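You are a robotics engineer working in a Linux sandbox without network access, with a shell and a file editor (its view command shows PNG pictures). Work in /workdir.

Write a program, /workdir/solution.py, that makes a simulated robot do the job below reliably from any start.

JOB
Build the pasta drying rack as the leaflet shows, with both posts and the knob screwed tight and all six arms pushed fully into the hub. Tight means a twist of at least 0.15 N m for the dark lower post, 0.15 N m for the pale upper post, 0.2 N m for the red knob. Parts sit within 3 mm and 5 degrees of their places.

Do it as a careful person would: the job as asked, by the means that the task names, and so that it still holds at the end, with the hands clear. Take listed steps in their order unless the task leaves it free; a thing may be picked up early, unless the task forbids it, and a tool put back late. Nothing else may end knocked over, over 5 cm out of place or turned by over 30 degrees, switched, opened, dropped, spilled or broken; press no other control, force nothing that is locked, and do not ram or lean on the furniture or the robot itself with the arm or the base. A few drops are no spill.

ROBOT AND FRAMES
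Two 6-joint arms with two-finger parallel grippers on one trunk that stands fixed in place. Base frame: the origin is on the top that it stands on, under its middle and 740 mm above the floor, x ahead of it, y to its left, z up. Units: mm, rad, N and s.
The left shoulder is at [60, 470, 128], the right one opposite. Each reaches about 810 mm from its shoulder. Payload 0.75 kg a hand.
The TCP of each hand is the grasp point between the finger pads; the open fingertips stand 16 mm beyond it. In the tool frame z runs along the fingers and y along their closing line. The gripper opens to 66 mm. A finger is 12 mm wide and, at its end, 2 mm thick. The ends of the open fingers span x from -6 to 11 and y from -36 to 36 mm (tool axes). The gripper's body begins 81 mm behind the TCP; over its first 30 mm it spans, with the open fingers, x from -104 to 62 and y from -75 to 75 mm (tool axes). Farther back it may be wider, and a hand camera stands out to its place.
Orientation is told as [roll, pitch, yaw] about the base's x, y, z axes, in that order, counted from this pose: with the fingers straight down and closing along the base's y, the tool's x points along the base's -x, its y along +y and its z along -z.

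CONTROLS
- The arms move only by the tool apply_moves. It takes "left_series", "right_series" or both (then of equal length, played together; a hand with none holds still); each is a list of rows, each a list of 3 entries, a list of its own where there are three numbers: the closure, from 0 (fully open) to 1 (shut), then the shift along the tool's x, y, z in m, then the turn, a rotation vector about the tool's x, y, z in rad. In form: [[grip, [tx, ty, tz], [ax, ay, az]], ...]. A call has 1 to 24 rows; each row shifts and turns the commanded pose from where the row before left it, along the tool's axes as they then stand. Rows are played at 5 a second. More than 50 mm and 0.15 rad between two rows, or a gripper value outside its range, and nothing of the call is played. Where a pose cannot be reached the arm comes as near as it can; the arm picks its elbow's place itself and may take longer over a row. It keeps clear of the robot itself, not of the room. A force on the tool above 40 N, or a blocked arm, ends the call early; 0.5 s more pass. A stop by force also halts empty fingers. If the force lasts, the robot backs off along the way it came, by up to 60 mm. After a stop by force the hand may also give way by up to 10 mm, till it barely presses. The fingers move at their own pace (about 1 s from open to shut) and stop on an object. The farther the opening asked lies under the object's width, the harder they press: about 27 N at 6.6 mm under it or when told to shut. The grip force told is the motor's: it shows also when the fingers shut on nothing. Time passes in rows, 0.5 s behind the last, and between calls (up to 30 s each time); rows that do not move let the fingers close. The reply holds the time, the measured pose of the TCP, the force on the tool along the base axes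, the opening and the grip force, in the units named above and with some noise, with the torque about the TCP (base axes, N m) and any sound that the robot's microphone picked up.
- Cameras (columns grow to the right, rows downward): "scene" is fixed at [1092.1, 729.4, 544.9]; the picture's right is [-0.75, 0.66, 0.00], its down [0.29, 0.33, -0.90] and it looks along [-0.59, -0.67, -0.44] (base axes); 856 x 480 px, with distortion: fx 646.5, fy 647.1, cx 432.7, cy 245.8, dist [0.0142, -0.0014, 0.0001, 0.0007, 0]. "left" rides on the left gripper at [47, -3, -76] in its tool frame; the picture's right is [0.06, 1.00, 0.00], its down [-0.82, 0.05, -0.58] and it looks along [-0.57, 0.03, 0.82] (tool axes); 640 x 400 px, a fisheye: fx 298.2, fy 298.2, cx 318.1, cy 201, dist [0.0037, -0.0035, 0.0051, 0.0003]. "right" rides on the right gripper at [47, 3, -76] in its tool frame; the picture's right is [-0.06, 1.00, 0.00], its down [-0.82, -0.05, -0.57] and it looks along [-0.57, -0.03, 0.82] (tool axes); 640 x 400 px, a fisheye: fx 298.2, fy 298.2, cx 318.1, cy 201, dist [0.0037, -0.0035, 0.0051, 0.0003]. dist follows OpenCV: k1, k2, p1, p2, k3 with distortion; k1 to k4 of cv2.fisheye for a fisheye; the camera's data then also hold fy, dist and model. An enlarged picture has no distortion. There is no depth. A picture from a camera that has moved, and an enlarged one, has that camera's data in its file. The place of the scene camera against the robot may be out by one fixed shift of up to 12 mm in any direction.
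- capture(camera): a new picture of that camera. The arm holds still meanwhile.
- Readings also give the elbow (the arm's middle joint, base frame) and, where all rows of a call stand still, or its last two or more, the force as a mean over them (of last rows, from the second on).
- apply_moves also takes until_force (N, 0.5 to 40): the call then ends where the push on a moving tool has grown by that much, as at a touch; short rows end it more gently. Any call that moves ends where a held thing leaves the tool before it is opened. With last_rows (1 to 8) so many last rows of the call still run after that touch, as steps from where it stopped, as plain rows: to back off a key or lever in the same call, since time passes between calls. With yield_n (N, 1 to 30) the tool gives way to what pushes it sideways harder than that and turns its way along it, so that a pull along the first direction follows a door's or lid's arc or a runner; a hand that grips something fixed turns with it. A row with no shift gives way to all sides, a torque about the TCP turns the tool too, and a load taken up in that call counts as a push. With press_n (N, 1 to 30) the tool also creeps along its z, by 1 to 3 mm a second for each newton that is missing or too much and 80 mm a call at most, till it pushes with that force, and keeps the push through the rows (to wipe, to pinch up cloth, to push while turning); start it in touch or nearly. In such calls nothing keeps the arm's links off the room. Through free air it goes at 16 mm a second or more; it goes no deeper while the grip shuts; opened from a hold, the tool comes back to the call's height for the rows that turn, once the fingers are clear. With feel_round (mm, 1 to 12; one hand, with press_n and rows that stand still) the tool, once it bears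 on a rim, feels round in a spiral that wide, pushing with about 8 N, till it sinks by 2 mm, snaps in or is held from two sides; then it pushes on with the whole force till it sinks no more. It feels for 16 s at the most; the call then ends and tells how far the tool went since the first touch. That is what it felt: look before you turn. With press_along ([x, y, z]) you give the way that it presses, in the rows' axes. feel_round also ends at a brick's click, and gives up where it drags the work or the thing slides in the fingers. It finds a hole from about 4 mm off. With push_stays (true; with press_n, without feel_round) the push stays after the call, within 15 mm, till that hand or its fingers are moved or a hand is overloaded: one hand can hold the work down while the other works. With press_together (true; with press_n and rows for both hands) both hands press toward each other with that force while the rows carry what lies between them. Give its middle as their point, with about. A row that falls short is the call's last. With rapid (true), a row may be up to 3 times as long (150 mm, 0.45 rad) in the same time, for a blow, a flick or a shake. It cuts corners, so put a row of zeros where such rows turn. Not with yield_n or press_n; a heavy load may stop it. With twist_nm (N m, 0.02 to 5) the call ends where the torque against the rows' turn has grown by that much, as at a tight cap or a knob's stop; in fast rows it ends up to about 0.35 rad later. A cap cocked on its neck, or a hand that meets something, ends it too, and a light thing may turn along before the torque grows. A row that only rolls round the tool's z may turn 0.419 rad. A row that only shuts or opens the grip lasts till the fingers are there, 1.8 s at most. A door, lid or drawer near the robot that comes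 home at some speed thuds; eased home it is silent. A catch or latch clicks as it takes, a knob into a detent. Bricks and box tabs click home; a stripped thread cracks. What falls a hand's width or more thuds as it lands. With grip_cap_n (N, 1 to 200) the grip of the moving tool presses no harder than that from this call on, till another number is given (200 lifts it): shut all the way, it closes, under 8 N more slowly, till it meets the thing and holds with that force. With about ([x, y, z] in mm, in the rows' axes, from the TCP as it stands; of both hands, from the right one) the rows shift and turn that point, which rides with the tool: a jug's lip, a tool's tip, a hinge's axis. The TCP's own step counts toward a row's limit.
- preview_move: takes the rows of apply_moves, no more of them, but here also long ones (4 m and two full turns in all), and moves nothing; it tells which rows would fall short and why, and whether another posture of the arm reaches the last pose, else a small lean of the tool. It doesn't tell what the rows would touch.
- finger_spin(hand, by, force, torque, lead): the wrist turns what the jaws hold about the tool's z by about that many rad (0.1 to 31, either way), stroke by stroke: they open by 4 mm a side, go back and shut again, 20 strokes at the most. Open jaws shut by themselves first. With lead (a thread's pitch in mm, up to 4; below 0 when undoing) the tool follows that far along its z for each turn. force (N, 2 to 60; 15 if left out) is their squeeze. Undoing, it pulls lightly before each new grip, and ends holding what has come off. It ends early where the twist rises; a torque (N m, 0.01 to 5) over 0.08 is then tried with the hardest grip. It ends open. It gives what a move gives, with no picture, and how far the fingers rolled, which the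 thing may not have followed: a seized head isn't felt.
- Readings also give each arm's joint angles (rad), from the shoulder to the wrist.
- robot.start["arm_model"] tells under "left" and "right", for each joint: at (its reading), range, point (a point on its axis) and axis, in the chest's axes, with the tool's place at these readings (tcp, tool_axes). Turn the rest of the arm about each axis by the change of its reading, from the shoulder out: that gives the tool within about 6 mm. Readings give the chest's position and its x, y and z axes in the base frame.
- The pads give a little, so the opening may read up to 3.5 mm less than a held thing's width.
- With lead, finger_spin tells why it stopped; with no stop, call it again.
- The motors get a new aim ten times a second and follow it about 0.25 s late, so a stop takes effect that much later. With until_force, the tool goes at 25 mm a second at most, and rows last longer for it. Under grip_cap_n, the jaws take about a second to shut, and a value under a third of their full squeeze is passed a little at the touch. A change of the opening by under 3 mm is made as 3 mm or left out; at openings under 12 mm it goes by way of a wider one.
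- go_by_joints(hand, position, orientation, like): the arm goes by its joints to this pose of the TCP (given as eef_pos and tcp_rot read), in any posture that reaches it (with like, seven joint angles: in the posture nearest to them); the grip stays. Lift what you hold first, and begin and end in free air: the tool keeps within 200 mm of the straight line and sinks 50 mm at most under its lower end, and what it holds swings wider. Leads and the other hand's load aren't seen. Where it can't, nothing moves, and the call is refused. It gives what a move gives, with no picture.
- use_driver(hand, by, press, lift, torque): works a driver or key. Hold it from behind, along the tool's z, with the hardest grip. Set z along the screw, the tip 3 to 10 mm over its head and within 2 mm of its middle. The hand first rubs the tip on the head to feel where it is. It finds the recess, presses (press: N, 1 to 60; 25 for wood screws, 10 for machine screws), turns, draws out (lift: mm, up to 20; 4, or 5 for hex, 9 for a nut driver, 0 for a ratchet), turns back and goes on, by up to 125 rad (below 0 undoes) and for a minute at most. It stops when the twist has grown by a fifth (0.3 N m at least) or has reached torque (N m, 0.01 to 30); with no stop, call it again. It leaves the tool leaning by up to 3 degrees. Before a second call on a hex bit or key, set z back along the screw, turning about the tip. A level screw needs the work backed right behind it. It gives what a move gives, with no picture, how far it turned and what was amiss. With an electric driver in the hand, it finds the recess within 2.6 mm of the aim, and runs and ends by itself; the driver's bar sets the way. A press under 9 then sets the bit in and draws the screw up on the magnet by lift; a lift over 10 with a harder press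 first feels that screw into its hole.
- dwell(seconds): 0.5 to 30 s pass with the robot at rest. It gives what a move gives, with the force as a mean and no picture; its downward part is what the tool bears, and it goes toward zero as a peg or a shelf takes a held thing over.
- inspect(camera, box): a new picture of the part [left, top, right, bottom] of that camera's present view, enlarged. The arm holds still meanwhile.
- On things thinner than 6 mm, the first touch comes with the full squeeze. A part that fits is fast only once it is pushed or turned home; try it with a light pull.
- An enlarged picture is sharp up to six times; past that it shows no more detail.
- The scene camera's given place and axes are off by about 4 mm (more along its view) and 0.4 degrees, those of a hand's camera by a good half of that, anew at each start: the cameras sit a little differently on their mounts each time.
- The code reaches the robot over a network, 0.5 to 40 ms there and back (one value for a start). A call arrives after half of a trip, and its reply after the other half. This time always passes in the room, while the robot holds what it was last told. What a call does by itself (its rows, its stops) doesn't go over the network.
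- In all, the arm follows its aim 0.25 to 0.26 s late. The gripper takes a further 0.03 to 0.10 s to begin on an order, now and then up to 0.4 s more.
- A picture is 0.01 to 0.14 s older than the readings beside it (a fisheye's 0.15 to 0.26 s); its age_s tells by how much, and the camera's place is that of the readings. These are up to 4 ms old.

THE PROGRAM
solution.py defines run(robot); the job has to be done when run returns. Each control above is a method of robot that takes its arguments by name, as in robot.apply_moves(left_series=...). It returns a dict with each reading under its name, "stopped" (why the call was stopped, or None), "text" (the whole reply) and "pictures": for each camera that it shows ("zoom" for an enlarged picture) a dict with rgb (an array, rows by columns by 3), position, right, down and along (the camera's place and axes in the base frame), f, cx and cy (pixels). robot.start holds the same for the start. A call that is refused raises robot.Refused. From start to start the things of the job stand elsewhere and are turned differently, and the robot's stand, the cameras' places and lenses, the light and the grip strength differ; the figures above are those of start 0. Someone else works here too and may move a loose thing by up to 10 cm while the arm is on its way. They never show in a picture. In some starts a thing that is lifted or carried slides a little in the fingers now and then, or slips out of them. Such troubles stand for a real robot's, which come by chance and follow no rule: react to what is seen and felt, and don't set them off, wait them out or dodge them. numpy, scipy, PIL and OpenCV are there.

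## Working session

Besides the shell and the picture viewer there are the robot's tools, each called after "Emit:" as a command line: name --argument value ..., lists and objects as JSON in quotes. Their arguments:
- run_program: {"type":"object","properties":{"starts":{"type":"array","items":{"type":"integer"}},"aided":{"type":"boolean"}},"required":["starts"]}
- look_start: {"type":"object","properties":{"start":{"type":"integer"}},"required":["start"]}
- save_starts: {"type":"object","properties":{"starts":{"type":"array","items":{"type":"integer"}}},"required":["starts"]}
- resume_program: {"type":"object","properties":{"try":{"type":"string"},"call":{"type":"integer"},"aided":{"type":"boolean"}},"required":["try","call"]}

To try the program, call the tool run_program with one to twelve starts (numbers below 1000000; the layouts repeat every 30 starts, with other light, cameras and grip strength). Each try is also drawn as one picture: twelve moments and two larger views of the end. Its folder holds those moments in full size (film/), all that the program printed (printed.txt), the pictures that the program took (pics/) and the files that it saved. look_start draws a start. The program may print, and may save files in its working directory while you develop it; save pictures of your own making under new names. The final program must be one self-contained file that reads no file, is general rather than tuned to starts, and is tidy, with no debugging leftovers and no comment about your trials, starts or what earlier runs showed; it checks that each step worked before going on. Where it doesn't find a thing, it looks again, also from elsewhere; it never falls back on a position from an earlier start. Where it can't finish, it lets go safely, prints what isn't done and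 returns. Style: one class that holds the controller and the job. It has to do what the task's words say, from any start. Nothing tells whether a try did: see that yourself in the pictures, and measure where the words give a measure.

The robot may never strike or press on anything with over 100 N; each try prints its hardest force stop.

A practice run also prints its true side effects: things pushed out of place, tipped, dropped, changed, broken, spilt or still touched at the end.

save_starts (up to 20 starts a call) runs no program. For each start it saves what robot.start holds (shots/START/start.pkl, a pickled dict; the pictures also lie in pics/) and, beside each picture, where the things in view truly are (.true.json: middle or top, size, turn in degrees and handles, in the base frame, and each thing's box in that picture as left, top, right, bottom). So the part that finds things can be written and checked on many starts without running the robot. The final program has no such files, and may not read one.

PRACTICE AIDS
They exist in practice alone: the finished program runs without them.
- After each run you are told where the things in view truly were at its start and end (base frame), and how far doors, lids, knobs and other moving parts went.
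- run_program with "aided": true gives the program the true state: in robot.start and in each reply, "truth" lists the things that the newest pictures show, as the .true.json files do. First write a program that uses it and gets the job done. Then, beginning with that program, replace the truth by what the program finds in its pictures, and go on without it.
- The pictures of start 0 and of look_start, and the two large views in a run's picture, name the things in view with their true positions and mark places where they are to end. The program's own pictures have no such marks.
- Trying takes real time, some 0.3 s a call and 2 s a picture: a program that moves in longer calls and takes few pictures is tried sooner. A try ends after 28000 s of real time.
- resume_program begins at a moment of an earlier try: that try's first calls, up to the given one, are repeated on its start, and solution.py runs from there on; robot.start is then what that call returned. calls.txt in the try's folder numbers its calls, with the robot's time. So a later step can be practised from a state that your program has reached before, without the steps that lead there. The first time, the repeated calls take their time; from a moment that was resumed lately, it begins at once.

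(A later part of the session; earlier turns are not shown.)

```bash
cd /workdir; ls; wc -l src/*; cat src/a_head.py
```

```text
exp
pics
runs
scratch
shots
solution.py
src
start0
tools
    87 src/a_head.py
   252 src/b_shapes.py
   100 src/c_views.py
   287 src/d_fit.py
   126 src/e_arm.py
    94 src/f_grasps.py
   102 src/g_find.py
   324 src/k_robot.py
   186 src/l_look.py
   255 src/n_handle.py
   253 src/p_rack.py
   371 src/q_spokes.py
    70 src/r_job.py
  2507 total
"""Builds the pasta drying rack with two soft arms, guided by fitting the parts' outlines to camera pictures."""
from types import SimpleNamespace as Record

import cv2
import numpy as np
from scipy.spatial import ConvexHull, cKDTree
from scipy.spatial.transform import Rotation

EX, EY, EZ = np.eye(3)
DOWN = np.diag([-1.0, 1.0, -1.0])
rad = np.radians
norm = np.linalg.norm


# ---------------------------------------------------------------- poses (4 x 4 matrices, mm)

def unit(v):
    return v / (norm(v, axis=-1, keepdims=True) + 1e-12)


def turn(v):
    """Rotation matrix of a rotation vector."""
    angle = float(np.sqrt(v[0] * v[0] + v[1] * v[1] + v[2] * v[2]))
    if angle < 1e-12:
        return np.eye(3)
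    k = np.array([[0, -v[2], v[1]], [v[2], 0, -v[0]], [-v[1], v[0], 0]]) / angle
    return np.eye(3) + np.sin(angle) * k + (1 - np.cos(angle)) * k @ k


def rotvec(r):
    return Rotation.from_matrix(r[:3, :3]).as_rotvec()


def pose(p=(0, 0, 0), r=None):
    t = np.eye(4)
    t[:3, 3] = p
    if r is not None:
        t[:3, :3] = r
    return t


def inv(t):
    return pose(-t[:3, :3].T @ t[:3, 3], t[:3, :3].T)


def apply(t, points):
    return np.asarray(points, float) @ t[:3, :3].T + t[:3, 3]


def shifted(t, d):
    return pose(t[:3, 3] + d, t[:3, :3])


def turned(t, v, about):
    """The pose t turned by the rotation vector v about a point, all in the base frame."""
    r = turn(v)
    return pose(r @ (t[:3, 3] - about) + about, r @ t[:3, :3])


def swing(a, b):
    """The shortest rotation vector that takes direction a to direction b."""
    axis = np.cross(a, b)
    return unit(axis) * np.arctan2(norm(axis), np.dot(a, b))


def frame(z, x):
    """Axes with the given z and an x as near as possible to the given one."""
    z = unit(np.asarray(z, float))
    y = unit(np.cross(z, x))
    return np.stack([np.cross(y, z), y, z], -1)


def heading(angle):
    return np.array([np.cos(angle), np.sin(angle), 0.0])


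def azimuth(v):
    return float(np.arctan2(v[1], v[0]))


def wrap(angle, period=2 * np.pi):
    return (angle + period / 2) % period - period / 2


def blend(a, b, s):
    return pose(a[:3, 3] + s * (b[:3, 3] - a[:3, 3]), a[:3, :3] @ turn(s * rotvec(a[:3, :3].T @ b[:3, :3])))
```

```bash
cd /workdir; cat src/k_robot.py
```

```text
# ---------------------------------------------------------------- the controller and the job

FULL_OPENING = 66.0
FRICTION_BAND, SAG = rad([0.1, 0.95, 0.35, 0.1, 0.22, 0.1]), rad([0, -1.0, -0.2, 0, -0.1, 0])
STIFFNESS = np.array([190, 190, 190, 90, 90, 30]) * 1000.0


class RackBuilder:
    """A step that cannot be done raises RuntimeError with the reason."""

    def __init__(self, robot):
        self.robot, self.belief = robot, make_belief()
        self.parts, self.fixtures, self.spokes, self.rise = [], [], {}, 0.0
        self.arms = self.left, self.right = [make_arm(name, robot.start) for name in ("left", "right")]
        for arm, other in zip(self.arms, self.arms[::-1]):
            arm.other, arm.load, arm.asked, arm.sent = other, None, FULL_OPENING, FULL_OPENING
            arm.lead = SAG.copy()
            arm.joints = link(np.eye(4), self.belief, arm)
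            self.belief.covariance[arm.joints.index, arm.joints.index] = np.diag(np.r_[JOINT_ERROR, JOINT_WANDER] ** 2)
        self.note_readings(robot.start)
        self.scene = self.make_camera("scene", [], np.eye(4), 9.0, 0.4)
        for arm in self.arms:
            arm.aim, arm.last_seen = arm.q.copy(), arm.q.copy()
            arm.camera = self.make_camera(arm.name, [arm.joints], arm.read, 2.5, 0.25)
        things = [part(kind, link(np.eye(4), self.belief))
                  for kind in ["foot", "dark", "pale", "hub", "knob", "leaflet"] + ["tray"] * 2 + ["arm"] * 6]
        self.foot, self.dark, self.pale, self.hub, self.knob, self.leaflet = things[:6]
        self.trays, self.dowels, self.rack = things[6:8], things[8:], [self.foot]

    # ------------------------------------------------------------ talking to the robot

    def call(self, name, **arguments):
        try:
            reply = getattr(self.robot, name)(**arguments)
        except self.robot.Refused as refusal:
            raise RuntimeError(f"the robot refused a step ({refusal})") from refusal
        if "left_eef_pos" in reply:
            self.note_readings(reply)
        return reply

    def note_readings(self, reply):
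        """The joint angles are told coarsely, so they are refined from the told pose of the tool."""
        for arm in self.arms:
            axes = Rotation.from_euler("xyz", reply[arm.name + "_tcp_rot"]).as_matrix() @ DOWN
            arm.read = pose(reply[arm.name + "_eef_pos"], axes)
            q = np.array(reply[arm.name + "_joint angles"])[JOINTS] * arm.sign
            slope, coarse = jacobian(arm, q), forward(arm, q)
            weight = np.r_[np.full(3, 1 / 0.15), np.full(3, 1 / 0.0006)]
            miss = np.r_[arm.read[:3, 3] - coarse[:3, 3], rotvec(axes @ coarse[:3, :3].T)]
            rows = slope * weight[:, None]
            arm.q = q + np.linalg.solve(rows.T @ rows + np.eye(6) / 0.0005 ** 2, rows.T @ (miss * weight))
            arm.force = np.array(reply.get(arm.name + "_mean force", reply[arm.name + "_ft_force"]))
            arm.torque = np.array(reply[arm.name + "_torque"])
            arm.opening, arm.squeeze = reply[arm.name + "_opening"], reply[arm.name + "_grasp_force"]
            place_tool(arm.joints)
        self.place_parts()

    def place_parts(self):
        for body in self.parts + self.fixtures:
            body.at = chained(body.links)

    def play(self, paths):
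        """Plays a row for each set of joint aims in paths, a list of (arm, aims), once the fingers have the opening
        asked of them; returns why it stopped, or None."""
        if any(arm.asked != arm.sent and np.any(path[0] != arm.aim) for arm, path in paths):
            paths = [(arm, [arm.aim, *path]) for arm, path in paths]
        count = max(len(path) for _, path in paths)
        paths = [(arm, list(path) + [path[-1]] * (count - len(path))) for arm, path in paths]
        for first in range(0, count, 24):
            series = {}
            for arm, path in paths:
                rows, before = [], forward(arm, arm.aim)
                for q in path[first:first + 24]:
                    after = forward(arm, q)
                    step = inv(before) @ after
                    rows.append([1 - arm.asked / FULL_OPENING, (step[:3, 3] / 1000).tolist(), rotvec(step).tolist()])
                    before, arm.aim = after, np.array(q)
                series[arm.name + "_series"], arm.sent = rows, arm.asked
            reply = self.call("apply_moves", **series)
            if reply["stopped"]:
                for arm, _ in paths:
                    arm.aim = arm.q.copy()
                return reply["stopped"]
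            for arm, _ in paths:
                if np.abs(arm.aim - arm.q).max() > 0.2 or f"{arm.name} hand out of reach" in reply["text"]:
                    self.take_bearings(arm)
                    return "the arm did not follow its aim"
        return None

    def set_fingers(self, arm, opening):
        arm.asked = float(np.clip(opening, 0, FULL_OPENING))
        self.play([(arm, [arm.aim])])

    def take_bearings(self, arm):
        """Gives the arm an absolute aim, since rows only count from the last one."""
        aim = arm.q + arm.lead
        tool = forward(arm, aim)
        self.call("go_by_joints", hand=arm.name, position=tool[:3, 3].tolist(),
                  orientation=Rotation.from_matrix(tool[:3, :3] @ DOWN).as_euler("xyz").tolist(),
                  like=np.insert(aim * arm.sign, 2, 0.0).tolist())
        arm.aim = aim

    # ------------------------------------------------------------ moving soft joints exactly

    @staticmethod
    def paced(arm, q, waypoints, stride):
        """Joint angles from q through the waypoints, at most stride mm apart and within a row's turn."""
        rows = []
        for goal in waypoints:
            tools = [forward(arm, q + (goal - q) * s) for s in np.linspace(0, 1, 5)]
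            shift = max(norm(b[:3, 3] - a[:3, 3]) for a, b in zip(tools, tools[1:])) * 4
            angle = max(norm(rotvec(inv(a) @ b)) for a, b in zip(tools, tools[1:])) * 4
            n = int(max(1, np.ceil(shift / stride), np.ceil(angle / min(0.144, stride / 100))))
            rows += [q + (goal - q) * (i + 1) / n for i in range(n)]
            q = goal
        return rows

    def glide(self, moves, stride=30.0, learn=True, press=0.0):
        """Takes the readings through waypoints, given as a list of (arm, waypoints), pressing down with so many newtons
        on the way. Each joint's aim leads it by its friction, and by an offset learnt from where it comes to rest."""
        paths, lessons = [], []
        for arm, waypoints in moves:
            aims, q, way = [], arm.q, np.zeros(6)
            for goal in self.paced(arm, q, waypoints, stride):
                q, step = goal, goal - q
                way = np.where(np.abs(step) > 2e-4, np.sign(step), way)
                aims.append(q + arm.lead + way * FRICTION_BAND - press * jacobian(arm, q)[2] / STIFFNESS)
            aims[-1:] = [aims[-1] - step * left for left in (0.5, 0.2, 0.05, 0, 0)]
            paths.append((arm, self.paced(arm, arm.aim, aims + [q + arm.lead + 0.3 * way * FRICTION_BAND], 45.0)))
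            lessons.append((arm, q, np.abs(way) * np.where(np.abs(q - arm.q) > 0.05, 0.6, 0.45)))
        stopped = self.play(paths)
        for arm, goal, gain in lessons if learn and not stopped else ():
            arm.lead = arm.lead + gain * np.clip(goal - arm.q, -0.02, 0.02)
        return stopped

    def settle(self, arm, tool, within=0.9, point=(0, 0, 0)):
        """Corrects the arm till a point of the tool lies within so many mm of its goal, with the tool about true.
        As each joint that moves adds some scatter, only those that matter are moved."""
        marks = point + np.array([np.zeros(3), -50 * EZ, 30 * EX])
        goal = self.solved(arm, tool)
        for attempt in range(8):
            misses = apply(tool, marks) - apply(arm.joints.at, marks)
            miss = max(norm(misses[0]), 1.4 * norm(misses[1:] - misses[0], axis=1).max())
            if miss < within or attempt == 7:
                return miss
            slope = jacobian(arm, arm.q)
            slope[:3] += np.cross(slope[3:].T, arm.joints.at[:3, :3] @ point).T
            slope[3:] *= 70
            wanted, best = slope @ (goal - arm.q), None
            for chosen in (np.flatnonzero([mask >> j & 1 for j in range(6)]) for mask in range(1, 64)):
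                step = np.zeros(6)
                step[chosen] = np.linalg.lstsq(slope[:, chosen], wanted, rcond=None)[0]
                cost = norm(slope @ step - wanted) ** 2 + 0.04 * len(chosen) + (norm(arm.q + step - goal) / 0.02) ** 2
                best = (cost, step) if best is None or cost < best[0] else best
            if self.glide([(arm, [arm.q + best[1]])], 10.0):
                raise RuntimeError(f"the {arm.name} arm was stopped")

    @staticmethod
    def solved(arm, tool):
        q, cost = joints_for(arm, tool)
        if not np.isfinite(cost).all():
            raise RuntimeError(f"the {arm.name} arm cannot reach its goal")
        return q

    def line(self, arm, tool):
        """Joint waypoints that take the tool to a pose, as straight as its reach allows."""
        start = arm.joints.at
        count = int(norm(tool[:3, 3] - start[:3, 3]) / 8 + norm(rotvec(inv(start) @ tool)) / 0.08) + 1
        way, costs = joints_for(arm, np.array([blend(start, tool, (i + 1) / count) for i in range(count)]))
        return [*way[np.isfinite(costs)][:-1], self.solved(arm, tool)]

    def relax(self, arm):
        """Lets the arm stop pressing on what it touches."""
        self.glide([(arm, [arm.q])])

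    def exert(self, efforts):
        """Each arm, given as (arm, tool, force), keeps to the line through a tool pose and pushes along it."""
        paths = []
        for arm, tool, force in efforts:
            way = unit(force)
            goal = self.solved(arm, shifted(tool, way * (way @ (arm.joints.at - tool)[:3, 3])))
            slope = jacobian(arm, goal)
            onward = np.clip(np.linalg.solve(slope, np.r_[way, 0, 0, 0]) / 0.0005, -1, 1)
            aim = goal + arm.lead + onward * FRICTION_BAND + force @ slope[:3] / STIFFNESS
            paths.append((arm, list(np.linspace(arm.aim, aim, 4)[1:]) + [aim] * 2))
        return self.play(paths)

    def slide(self, arm, tool, stride=10.0, within=None, point=(0, 0, 0)):
        if self.glide([(arm, self.line(arm, tool))], stride):
            raise RuntimeError(f"the {arm.name} arm was stopped")
        if within:
            self.settle(arm, tool, within, point)

    def back_off(self, arm, length):
        """Draws the open hand back along its fingers, and toward its shoulder if its reach demands that."""
        inward = unit(arm.shoulder - arm.joints.at[:3, 3]) * [1, 1, 0]
        inward -= arm.joints.at[:3, 1] * (inward @ arm.joints.at[:3, 1])
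        tools = np.array([shifted(backed(arm.joints.at, length * share), inward * aside)
                          for share in (1, 0.7, 0.4) for aside in (0, 4, 8, 12)])
        self.slide(arm, tools[np.isfinite(joints_for(arm, tools)[1]).argmax()], 8.0)

    # ------------------------------------------------------------ keeping clear of things

    def clearances(self, arm, postures, opening=None, load=None, without=(), beside=None):
        """For each posture the least room (mm) that the arm and its load, given as (kind, hold), have. The other arm
        counts as it stands, or in all the postures given as beside."""
        clouds, margins = zip(*(arm_points(arm, q, arm.opening if opening is None else opening) for q in postures))
        points, margin = np.array(clouds), margins[0]
        if load is not None:
            carried = apply(load[1], skin(load[0]))
            points = np.concatenate([points, [apply(true_pose(arm, q), carried) for q in postures]], axis=1)
            margin = np.r_[margin, np.zeros(len(carried))]
        room = points[..., 2].copy()
        for body in self.parts + self.fixtures:
            if body is not arm.load and body not in without:
                near = norm(points - middle(body), axis=-1) < bound(body.kind) + 90
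                room[near] = np.minimum(room[near], distance(body, points[near]))
        others, other_margins = zip(*(arm_points(arm.other, q, arm.other.opening if beside is None else 54)
                                      for q in ([arm.other.q] if beside is None else beside)))
        others, other_margin = np.vstack(others), np.concatenate(other_margins)
        for radius in np.unique(other_margin):
            room = np.minimum(room, cKDTree(others[other_margin == radius]).query(points, distance_upper_bound=110)[0] - radius - 3)
        return (room - margin).min(1)

    @staticmethod
    def raised(arm, q, height, inward=0.0):
        """The posture with the tool that much higher, and drawn in as far as the arm's reach demands; or q itself."""
        _, wrist, tool = skeleton(arm, q)
        for step in np.arange(inward, norm((wrist - arm.shoulder)[:2]) - 150, 15) if height else ():
            higher, spare = inverse(arm, shifted(tool, EZ * height - heading(q[0]) * step))
            if spare > 6:
                higher[3::2] = q[3::2] + wrap(higher[3::2] - q[3::2])
                return np.clip(higher, arm.limits[:, 0] + 0.06, arm.limits[:, 1] - 0.06)
        return q

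    def way_out(self, arm, q, opening, load, room):
        """Postures from q straight back along the fingers or up, as far as that leads into freer air."""
        tool, best = true_pose(arm, q), (-np.inf, [q])
        for way in (-tool[:3, 2], unit(EZ - tool[:3, 2]), EZ)[::-1 if load else 1]:
            postures, costs = joints_for(arm, np.array([shifted(tool, way * length) for length in range(12, 121, 12)]))
            postures = [q, *postures[np.isfinite(np.cumsum(costs)) & (np.abs(postures - q).max(1) < 1.0)]]
            gaps = self.clearances(arm, postures, opening, load)
            gaps = np.minimum(gaps, room)[:np.argmin(np.r_[gaps > min(gaps[0], 4) - 1, False])]
            if gaps.max() > best[0]:
                best = (gaps.max(), postures[:gaps.argmax() + 1])
            if best[0] == room:
                break
        return best[1]

    def route(self, arm, goal, room=16.0):
        """Joint waypoints to the goal that keep clear of everything, or None."""
        load = arm.load and (arm.load.kind, arm.load.links[-1].at)
        opening = arm.opening if load else arm.asked
        out, back = (self.way_out(arm, q, opening, load, room) for q in (arm.q, goal))
        start, end = out[-1], back[-1]
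        at_ends, places = self.clearances(arm, [start, end], opening, load), [forward(arm, q)[:3, 3] for q in (start, end)]

        def advance(q, waypoints, slack=1.5):
            """The last free posture on the way from q through the waypoints, and whether that is the way's end."""
            postures = self.paced(arm, q, waypoints, 14.0)
            for some in (postures[first:first + 8] for first in range(0, len(postures), 8)):
                gone = norm(np.array([forward(arm, p)[:3, 3] for p in some])[:, None] - places, axis=2)
                needed = np.minimum(room, (at_ends + 0.1 * gone).min(1)) - slack
                free = self.clearances(arm, some, opening, load) > np.maximum(needed, min(at_ends.min() - 1.5, 5))
                if not free.all():
                    return [q, *some][free.argmin()], False
                q = some[-1]
            return q, True

        lifts = [(0, 0), (40, 0), (90, 0), (160, 0), (60, 90), (230, 40), (150, 150)]
        for first, last in sorted(((a, b) for a in lifts for b in lifts), key=lambda pair: sum(pair[0]) + sum(pair[1])):
            way = [self.raised(arm, start, *first), self.raised(arm, end, *last), end]
            way = [q for q, before in zip(way, [start] + way) if np.abs(q - before).max() > 1e-5] or [end]
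            if advance(start, way)[1]:
                break
        else:
            way = self.explore(arm, start, end, lambda q, target: advance(q, [target], 7.0))
        return way and out[1:] + way + back[-2::-1]

    def explore(self, arm, start, end, advance):
        """Joint waypoints to the end, from two trees of random steps that grow toward each other; or None."""
        low = np.maximum(arm.limits[:, 0] + 0.06, [-1.6, -4, arm.lean + 0.19, -4, 0.25, -4])
        high = np.minimum(arm.limits[:, 1] - 0.06, [1.6, 4, 4, 4, 4, 4])
        trees, chance = ([[start]], [[end]]), np.random.default_rng(int(1e5 * norm(arm.q)))

        def grow(tree, target):
            way = min(tree, key=lambda branch: norm((branch[-1] - target) * [3, 3, 2, 1, 1, 0.6]))
            q, arrived = advance(way[-1], target)
            tree += [way + [q]] if q is not way[-1] else []
            return way + [q], arrived

        for count in range(1500):
            own, other = trees[::1 if count % 2 else -1]
            near = own[chance.integers(len(own))][-1]
            near = near + (self.home(arm) - near) * chance.random() ** 3
            branch = grow(own, np.clip(near + chance.normal(0, chance.choice([0.05, 0.15, 0.4]), 6), low, high))[0]
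            second, met = grow(other, branch[-1])
            if met:
                rest, way = (branch + second[-2::-1])[::1 if count % 2 else -1], [start]
                while len(rest) > 1:
                    rest = rest[next((i for i in range(len(rest) - 1, 1, -1) if advance(rest[0], rest[i])[1]), 1):]
                    way.append(rest[0])
                return way[1:]
        return None

    def travel(self, arm, goal, room=16.0):
        way = self.route(arm, goal, room)
        if way is None:
            raise RuntimeError(f"the {arm.name} arm finds no free way")
        if self.glide([(arm, way)], 25.0 if arm.load else 36.0):
            raise RuntimeError(f"the {arm.name} arm was stopped on its way")

    @staticmethod
    def home(arm):
        return inverse(arm, pose([290, 520 * arm.side, 250], turn(-EY * rad(10)) @ DOWN))[0]

    def park(self, arm):
        if np.abs(arm.q - self.home(arm)).max() > 0.08:
            self.travel(arm, self.home(arm))

    def park_both(self):
        for arm in self.arms:
            self.park(arm)
```

```bash
cd /workdir; cat src/q_spokes.py
```

```text
    # ------------------------------------------------------------ the wooden arms

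    def hole_way(self, hole):
        return self.hub.at[:3, :3] @ HOLES[hole]

    def spoke_pose(self, hole, depth, roll=0.0, end=1):
        """The pose of a wooden arm with one end or the other so deep in a hole. Without roll, its upper side is up."""
        way = HOLES[hole]
        return self.hub.at @ pose(way * (HUB_FLAT + 70 - depth) + EZ * HOLE_Z, turn(way * roll) @ frame(way * end, EZ))

    def tool_for(self, arm, hole, depth, roll):
        hold = arm.load.links[-1].at
        return self.spoke_pose(hole, depth, roll, np.sign(hold[0, 2])) @ inv(hold)

    def tip_in_hole(self, dowel, hole):
        """A wooden arm's inner end against the mouth of a hole: to the side, upward and inward."""
        ends = apply(inv(self.hub.at) @ dowel.at, [70 * EZ, -70 * EZ]) - HOLES[hole] * HUB_FLAT - EZ * HOLE_Z
        return ends[np.argmin(ends @ HOLES[hole])] @ np.column_stack([np.cross(EZ, HOLES[hole]), EZ, -HOLES[hole]])

    def depth_in(self, dowel, hole):
        """How deep a wooden arm sits in a hole; below zero if it is not in it."""
        side, up, depth = self.tip_in_hole(dowel, hole)
        return depth if np.hypot(side, up) < 3.5 and depth < HOLE_DEPTH + 6 else min(depth, -1.0)

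    def on_spoke(self, hole, reach):
        """The point of a wooden arm's axis that lies so far from the hub's, and its way from there to the hole's axis."""
        dowel, way, centre = self.spokes[hole], self.hole_way(hole), apply(self.hub.at, EZ * HOLE_Z)
        point = apply(dowel.at, EZ * (reach - (dowel.at[:3, 3] - centre) @ way) / (dowel.at[:3, 2] @ way))
        return point, centre + way * reach - point

    def outer_end(self, hole):
        dowel = self.spokes[hole]
        return apply(dowel.at, 70 * EZ * np.sign(dowel.at[:3, 2] @ self.hole_way(hole)))

    def seek_spoke(self, hole, views):
        """Tries a wooden arm in all the ways that it can sit in its hole, and leaves it in the one that fits best."""
        dowel, way = self.spokes[hole], HOLES[hole]
        own, pivot = dowel.links[-1], way * (HUB_FLAT - 6) + EZ * HOLE_Z
        low, high = np.array([HOLE_DEPTH if dowel.home else 3, -11, -11]), np.array([HOLE_DEPTH + 1.5 * (not dowel.home), 11, 11])

        def seated(tried):
            axes = frame(np.column_stack([np.full(len(tried), 125), tried[:, 1:]]) @ [way, np.cross(EZ, way), EZ], EZ)
            return axes, pivot + axes[..., 2] * (76 - tried[:, :1])

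        chance, tried, before = np.random.default_rng(0), np.array([[HOLE_DEPTH, 0, 0]]), own.at[:3, 3]
        for reach, count in ((1.6, 600 if dowel.home else 3000), (0.8, 800), (0.4, 500), (0.2, 300), (0, 0)):
            axes, origins = seated(tried)
            reset(own, pose(origins[0], axes[0]))
            self.place_parts()
            if not count:
                break
            fresh = chance.uniform(low, high, (count, 3)) if len(tried) == 1 else tried[np.arange(count) % len(tried)]
            tried = np.clip(np.vstack([tried, fresh + chance.normal(0, reach, (count, 3)) * [2, 1, 1]]), low, high)
            axes, origins = seated(tried)
            outlines = (visible_outline(view, dowel, self.parts, 8.0) for view in views)
            score = sum((agreement(seen, self.hub.at[:3, :3] @ axes, apply(self.hub.at, origins), reach)
                         for seen in outlines if seen), -0.004 * ((origins - before) ** 2).sum(1))
            tried = tried[np.argsort(-score)[:int(25 * reach)]]
        blur(own, (0.15, 0.15, 0.1 if dowel.home else 0.5), (0.2, 0.2, 0), frame(way, EZ), pivot)

    def look_at_hub(self, arms, holes=(), shift=1.5):
        """Measures the hub, the wooden arms that are held at it and those in the holes; tells whether all were seen."""
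        loads, spokes = [arm.load for arm in arms if arm.load], [self.spokes[hole] for hole in holes]
        for doubt in (shift, 4 * shift + 4):
            blur(self.foot.links[0], (doubt, doubt, 0.2), (0.1, 0.1, 0))
            blur(self.hub.links[-1], 0.02, (0, 0, doubt))
            for load in loads:
                end_hidden = doubt == shift and max(self.depth_in(load, hole) for hole in range(6)) > 0
                blur(load.links[-1], (0.15 if end_hidden else doubt, 0.1, 0.4 * doubt), (0.2, doubt, 0.3), about=np.zeros(3))
            window = middle(self.hub) + np.array([[x, y, z] for x in (-45, 45) for y in (-45, 45) for z in (-25, 25)])
            wide = np.vstack([window] + [apply(b.at, skin("arm")) for b in loads + spokes])
            ends = np.array([self.outer_end(hole) + EZ * z for hole in holes for z in (-14, 14)]).reshape(-1, 3)
            views = [self.picture(arm.camera, np.vstack([window, apply(arm.joints.at, [0, 0, 10]),
                                                         ends[norm(ends - arm.joints.at[:3, 3], axis=1) < 110]])) for arm in arms]
            views = [view for view in views + [self.picture(self.scene, wide, 10.0)] if view]
            seen = self.look([self.pale, self.hub, self.knob] + loads, views)
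            if all(b in seen for b in [self.hub] + loads):
                for hole in holes:
                    self.seek_spoke(hole, views)
                if len(self.look(spokes, views)) == len(spokes):
                    return True
        return False

    def watch_hub(self, arms, holes=(), shift=1.5):
        if not self.look_at_hub(arms, holes, shift):
            raise RuntimeError("the hub or a wooden arm at it is not seen where it should be")

    def is_filled(self, arm, hole):
        """Looks whether a wooden arm that is out of the hands is in a hole, and counts it to the rack or as lost."""
        dowel = self.spokes.get(hole) or next((b for b in self.dowels if not self.knows(b)), None)
        if dowel is None:
            return False
        depth = self.depth_in(dowel, hole) if hole in self.spokes else 0
        self.forget(dowel)
        reset(dowel.links[0], inv(self.hub.at) @ self.spoke_pose(hole, depth if depth > 2 else 10))
        dowel.links, dowel.home, self.spokes[hole] = self.hub.links + dowel.links, False, dowel
        self.remember(dowel)
        self.rack = [b for b in self.rack if b is not dowel]
        if norm((arm.joints.at - dowel.at)[:3, 3]) > 90:
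            self.reach_for(arm, hole)
        if self.look_at_hub([arm], [hole], 2.5):
            self.rack.append(dowel)
        else:
            self.forget(self.spokes.pop(hole))
        self.park(arm)
        return hole in self.spokes

    def fetch_dowel(self, arm, hole):
        """Picks a wooden arm up, a lost one first, so that it can be offered to a hole with as little roll as may be."""
        dowel = min((b for b in self.dowels if b not in self.rack and b is not arm.other.load),
                    key=lambda b: norm(middle(b) - arm.shoulder) * self.knows(b))
        choices = [np.array([self.spoke_pose(hole, 14, rad(roll), end) for roll in rolls for end in (1, -1)])
                   for rolls in ((0,), (-6, 6), range(0, 360, 10))]
        self.fetch(dowel, choices, self.hole_way(hole) * 40, [arm])

    def free_rolls(self, arm, hole, depths, opening):
        """What it costs to hold the wooden arm at a hole, for each of ROLLS."""
        q, costs = joints_for(arm, np.array([[self.tool_for(arm, hole, depth, roll) for roll in ROLLS] for depth in depths]))
        costs, upright = costs.max(0), np.array([self.tool_for(arm, hole, 0, roll)[2, 2] < -0.42 for roll in ROLLS])
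        usable = np.isfinite(costs) & upright
        if usable.any():
            usable[usable] = self.clearances(arm, q[-1, usable], opening) > 2
        return np.where(usable, costs, np.inf)

    def present(self, arm, hole):
        """Brings the held wooden arm before a hole, if it can with the side up that was up before; returns its roll."""
        costs = self.free_rolls(arm, hole, (-22, 14), 34) + np.minimum((ROLLS / rad(4)) ** 2, 12)
        if not np.isfinite(costs).any():
            self.put_down(arm, np.vstack(self.free_rests(arm.load, [arm])))
            raise RuntimeError("a wooden arm cannot be brought to its hole as it is held")
        self.travel(arm, self.solved(arm, self.tool_for(arm, hole, -22, ROLLS[costs.argmin()])), 12.0)
        return ROLLS[costs.argmin()]

    def watch_load(self, arm):
        seen = self.look_at_hub([arm])
        if not self.holds(arm):
            raise RuntimeError("a wooden arm slipped out of the fingers")
        if not seen and not (self.look_at_load(arm) and self.look_at_hub([arm])):
            raise RuntimeError("the hub or the wooden arm before it is not seen")

    def try_depth(self, arm, hole, depth, roll, wiggle=0.0):
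        """Moves the held wooden arm gently toward a depth in its hole, and wiggles it there by so many mm; returns the
        depth that it has then."""
        tool, way = self.tool_for(arm, hole, depth, roll), self.hole_way(hole)
        circle = [shifted(tool, turn(way * angle) @ EZ * wiggle) for angle in rad(np.arange(0, 361, 45)) if wiggle]
        self.glide([(arm, self.line(arm, tool) + list(self.solved(arm, np.array(circle + [tool]))))], 2.5, False)
        self.watch_load(arm)
        say('try', arm.name, hole, depth, 'wiggle', wiggle, 'roll %.0f' % np.degrees(roll), self.tip_in_hole(arm.load, hole), self.hub.at[:3, 3])
        return self.depth_in(arm.load, hole)

    def enter(self, arm, hole, roll):
        """Lines the held wooden arm up with a hole and works its end past the mouth."""
        for _ in range(4):
            self.watch_load(arm)
            for depth in (-6, -3) if self.depth_in(arm.load, hole) < 0 else ():
                hold = arm.load.links[-1].at
                self.slide(arm, self.tool_for(arm, hole, depth, roll), 6.0, 1.0, apply(hold, -70 * EZ * np.sign(hold[0, 2])))
                self.watch_load(arm)
            if any(self.try_depth(arm, hole, 5.5, roll, wiggle) > ENTERED for wiggle in (0, 0.9, 1.6)):
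                return
            if self.try_depth(arm, hole, -4, roll) > 1.5:
                return
        raise RuntimeError("a wooden arm does not go into its hole")

    def twist(self, arm, hole, roll):
        """Rolls the held wooden arm a step farther in its hole, if need be with a new grip; returns the tool's roll."""
        free = np.roll(np.isfinite(self.free_rolls(arm, hole, (2, 14), 30)), -np.abs(wrap(ROLLS - roll)).argmin())
        ahead, behind = (np.argmin(side) * (ROLLS[1] - ROLLS[0]) for side in (free[:0:-1], free[1:])[::int(arm.side)])
        if ahead < TWIST_STEP:
            depth, behind = self.depth_in(arm.load, hole), min(behind, 2 * TWIST_STEP)
            self.set_fingers(arm, 26)
            for step in np.linspace(0, behind, 4)[1:]:
                self.slide(arm, self.tool_for(arm, hole, depth, roll + arm.side * step), 8.0)
            roll, ahead = roll + arm.side * behind, ahead + behind
            self.settle(arm, self.tool_for(arm, hole, depth, roll), 1.2)
            self.set_fingers(arm, 0.0)
            self.watch_load(arm)
        roll -= arm.side * min(ahead, TWIST_STEP)
        self.lower(arm, self.tool_for(arm, hole, 14, roll), 6.0)
        self.watch_load(arm)
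        return roll

    def holds_fast(self, arm, hole, roll, rest):
        """Pulls on the held wooden arm till it slides in its hole, or till the hub leans after it from its rest."""
        depth, way = self.depth_in(arm.load, hole), self.hole_way(hole)
        for pull in (6, 8, 10):
            lean = way @ (self.hub.at[:3, 3] - rest)
            if self.try_depth(arm, hole, depth - pull + min(lean, 0), roll) < max(depth - 2.3, ENTERED):
                return False
            if way @ (self.hub.at[:3, 3] - rest) > 1.5:
                break
        return True

    def insert(self, arm, hole):
        """Puts a wooden arm into a hole till it holds against a light pull. One that finds no hold is twisted."""
        if not arm.load:
            self.fetch_dowel(arm, hole)
        roll = self.present(arm, hole)
        for _ in range(18):
            if self.depth_in(arm.load, hole) < ENTERED:
                self.enter(arm, hole, roll)
            rest = self.hub.at[:3, 3]
            if self.try_depth(arm, hole, 13.5, roll) > 9.3:
                roll, rest = self.twist(arm, hole, roll), self.hub.at[:3, 3]
            if self.holds_fast(arm, hole, roll, rest):
                say('CAUGHT', _, arm.name, hole, 'az %.0f' % np.degrees(azimuth(self.hole_way(hole))), self.depth_in(arm.load, hole), 'rho %.0f' % np.degrees(np.arcsin(arm.joints.at[2, 1])))
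                break
        else:
            say('NEVER CAUGHT')
            self.try_depth(arm, hole, 15, roll)
        way = self.hole_way(hole)
        self.lower(arm, shifted(arm.joints.at, 0.8 * way * (way @ (rest - self.hub.at[:3, 3]))), 3.0)
        self.leave_in_hole(arm, hole)
        if not self.is_filled(arm, hole):
            raise RuntimeError("a wooden arm did not stay in its hole")

    def leave_in_hole(self, arm, hole):
        self.spokes[hole] = arm.load
        self.release(arm, 34, self.hub)
        self.back_off(arm, 35)

    def press_inward(self, tools, way, strokes, least):
        """The left hand pushes against the way and the right one along it, each for its stroke (mm) and with the least
        force at the least: harder whenever they stall, and at the end less again. A hand that drives the other one back
        eases off, so the rack stays where it is."""
        def push(forces):
            stopped = self.exert([(arm, tool, -arm.side * way * force) for arm, tool, force in zip(self.arms, tools, forces)])
            return stopped, np.array([-arm.side * way @ (arm.joints.at[:3, 3] - at) for arm, at in zip(self.arms, starts)])

        starts, gone, farthest = [arm.joints.at[:3, 3] for arm in self.arms], np.zeros(2), np.zeros(2)
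        level, caps, stalls = 6, np.full(2, float(PUSH)), 0
        for _ in range(28):
            forces = np.minimum(level - np.clip(0.6 * (farthest - gone - 1), 0, 5)[::-1], caps)
            before, (stopped, gone) = gone, push(forces)
            farthest, stalled = np.maximum(farthest, gone), (gone - before).sum() < 1.2
            caps = np.where([norm(arm.force) > 33 for arm in self.arms], forces, caps)
            stalls = (stalls + 1) * stalled
            say('push', forces, gone, strokes, [round(float(norm(a.force))) for a in self.arms], watch(self, level))
            if stopped or (farthest - gone).max() > 14 or (gone - strokes).max() > 20:
                break
            if stalled and (level >= PUSH or level >= least and stalls >= 3 and gone.sum() > sum(strokes) - 2):
                break
            level += 3 * stalled
        for share in (0.7, 0.4, 0.15) if not stopped else ():
            push(forces * share)
        self.glide([(arm, [arm.q]) for arm in self.arms])

    def tools_along(self, hole, reach, contact):
        """Tool poses, leaning away from the hub and rolled in steps, with a point of the hand on a hole's axis."""
        axes = turn(EY * rad(20)) @ DOWN @ turn(EZ * np.pi)
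        on_axis = self.hub.at @ pose(HOLES[hole] * reach + EZ * HOLE_Z, frame(EZ, HOLES[hole]))
        return np.array([on_axis @ pose(r=turn(EX * rad(roll)) @ axes) @ pose(-np.array(contact)) for roll in LEANS])

    def handiest(self, arm, tools, opening, hole):
        """Of rows of tool poses, one row for each of LEANS, the one that is easiest and begins clear of everything."""
        costs = joints_for(arm, tools)[1].max(1) + (LEANS / 50) ** 2
        best = self.free_goal(arm, tools[:, 0], costs, opening, [self.spokes[hole]])
        if best is None:
            raise RuntimeError(f"the {arm.name} hand does not get to a wooden arm")
        return best

    def push_ends(self, holes, least):
        """Presses two opposite wooden arms into the hub, with the sides of the shut fingers on their ends."""
        hands, leans = list(zip(self.arms, holes)), {}

        def tool_at(hole, gap):
            on_axis = self.tools_along(hole, 0, PUSHER)[leans[hole]]
            return shifted(on_axis, self.outer_end(hole) + self.hole_way(hole) * gap - apply(on_axis, PUSHER))

        for arm, hole in hands:
            arm.asked = 34
            leans[hole] = self.handiest(arm, np.stack([self.tools_along(hole, r, PUSHER) for r in (186, 140)], 1), 34, hole)
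            self.travel(arm, self.solved(arm, tool_at(hole, 22)), 10.0)
        self.watch_hub(self.arms, holes)
        for arm, hole in hands:
            arm.asked = 0.0
            self.slide(arm, tool_at(hole, 2), 6.0, 1.2, PUSHER)
        self.press_inward([self.tools_along(hole, 150, PUSHER)[leans[hole]] for hole in holes], self.hole_way(holes[0]),
                          np.array([HOLE_DEPTH + 2 - self.depth_in(self.spokes[hole], hole) for hole in holes]), least)
        self.glide([(arm, self.line(arm, shifted(arm.joints.at, self.hole_way(hole) * 16))) for arm, hole in hands], 5.0)
        for arm in self.arms:
            self.set_fingers(arm, 34)
        self.watch_hub(self.arms, holes, 4.0)
        say('pushed', watch(self))

    def facing_hole(self):
        """The hole that faces the left hand best."""
        self.locate(self.foot)
        self.watch_hub([], (), 4.0)
        return max(range(6), key=lambda hole: self.hole_way(hole) @ heading(FACING))

    def fit_pair(self, holes):
        """Puts two wooden arms into opposite holes and pushes them home."""
        self.locate(self.foot)
        self.watch_hub([], (), 4.0)
        for arm, hole in zip(self.arms, holes):
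            if arm.load or not self.is_filled(arm, hole):
                self.insert(arm, hole)
        for least, doubt in ((18, 1.3), (27, 1.6), (PUSH, 3.0)):
            self.push_ends(holes, least)
            if min(self.depth_in(self.spokes[hole], hole) for hole in holes) > HOLE_DEPTH - doubt:
                break
        else:
            raise RuntimeError("a wooden arm has not gone all the way into the hub")
        for hole in holes:
            self.spokes[hole].home = True

    def pinch_pose(self, hole, lean):
        return shifted(self.tools_along(hole, PINCH_REACH, PINCH)[lean], -self.on_spoke(hole, PINCH_REACH)[1])

    def pinch_ways(self, hole, angle):
        """For each of LEANS, the tool poses that grip a wooden arm and turn the rack by the angle, and the one before."""
        turns = np.array([turned(np.eye(4), -EZ * a, self.hub.at[:3, 3]) for a in np.linspace(0, 1.07 * angle, 8)])
        pinches = np.array([self.pinch_pose(hole, lean) for lean in range(len(LEANS))])[:, None]
        return np.hstack([turns @ pinches, backed(pinches, 30)])

    def reach_for(self, arm, hole, angle=0.0):
        """Takes a hand to a wooden arm on the rack, ready to grip it and turn the rack by the angle; returns its lean."""
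        ways = self.pinch_ways(hole, angle)
        lean, arm.asked = self.handiest(arm, ways, 34, hole), 34
        self.travel(arm, self.solved(arm, ways[lean, -1]), 10.0)
        return lean

    def turn_rack(self, angle):
        """Turns the rack clockwise, the way that tightens it, by the two opposite wooden arms that the hands grip."""
        centre, before = self.hub.at[:3, 3], [arm.joints.at[:3, 3] for arm in self.arms]
        turns = np.array([turned(np.eye(4), -EZ * a, centre) for a in np.linspace(0, angle, 20)[1:]])
        self.glide([(arm, list(self.solved(arm, turns @ arm.joints.at))) for arm in self.arms], 12.0, False)
        after = [arm.joints.at[:3, 3] for arm in self.arms]
        own, base = self.hub.links[-1], self.foot.links[0]
        own.at = own.at @ pose(r=turn(EZ * wrap(azimuth(after[0] - after[1]) - azimuth(before[0] - before[1]))))
        base.at = shifted(base.at, (np.mean(after, 0) - np.mean(before, 0)) * [1, 1, 0])
        self.place_parts()

    def straighten(self, holes, last):
        """Grips two opposite wooden arms and sets them true to their holes. But for the last pair, it first turns the
        rack by them till the next two holes face the hands."""
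        hands = list(zip(self.arms, holes))
        self.watch_hub([], (), 1.5)
        wanted = wrap(azimuth(self.hole_way((holes[0] + 1) % 6)) - FACING)
        angle = wanted = wanted * (not last and wanted > rad(12))
        while angle > rad(10) and any(np.isinf(joints_for(arm, self.pinch_ways(hole, angle))[1].max(1).min()) for arm, hole in hands):
            angle *= 0.85
        for arm, hole in hands:
            lean = self.reach_for(arm, hole, angle)
            self.watch_hub([arm], [hole])
            self.slide(arm, self.pinch_pose(hole, lean), 8.0, 1.2)
        for arm in self.arms:
            self.set_fingers(arm, 0.0)
        if angle:
            self.turn_rack(angle)
        for attempt in range(6):
            self.watch_hub(self.arms, holes, 1.5 if attempt else 4.0)
            say('straighten', watch(self))
            misses = [(arm, self.on_spoke(hole, PINCH_REACH)[1]) for arm, hole in hands]
            moves = [(arm, self.line(arm, shifted(arm.joints.at, miss))) for arm, miss in misses if norm(miss) > 1.2]
            if not moves:
                break
            self.glide(moves, 2.5)
        for arm in self.arms:
            self.set_fingers(arm, 34)
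        for arm in self.arms:
            self.back_off(arm, 32)
        self.watch_hub(self.arms, holes)
        say('let go', watch(self))
        if max(norm(self.on_spoke(hole, 80)[1]) for hole in holes) > 1.8:
            raise RuntimeError("a wooden arm does not stand straight")
        self.park_both()
        if wanted - angle > rad(25) and angle > rad(10):
            self.straighten(holes, last)
```

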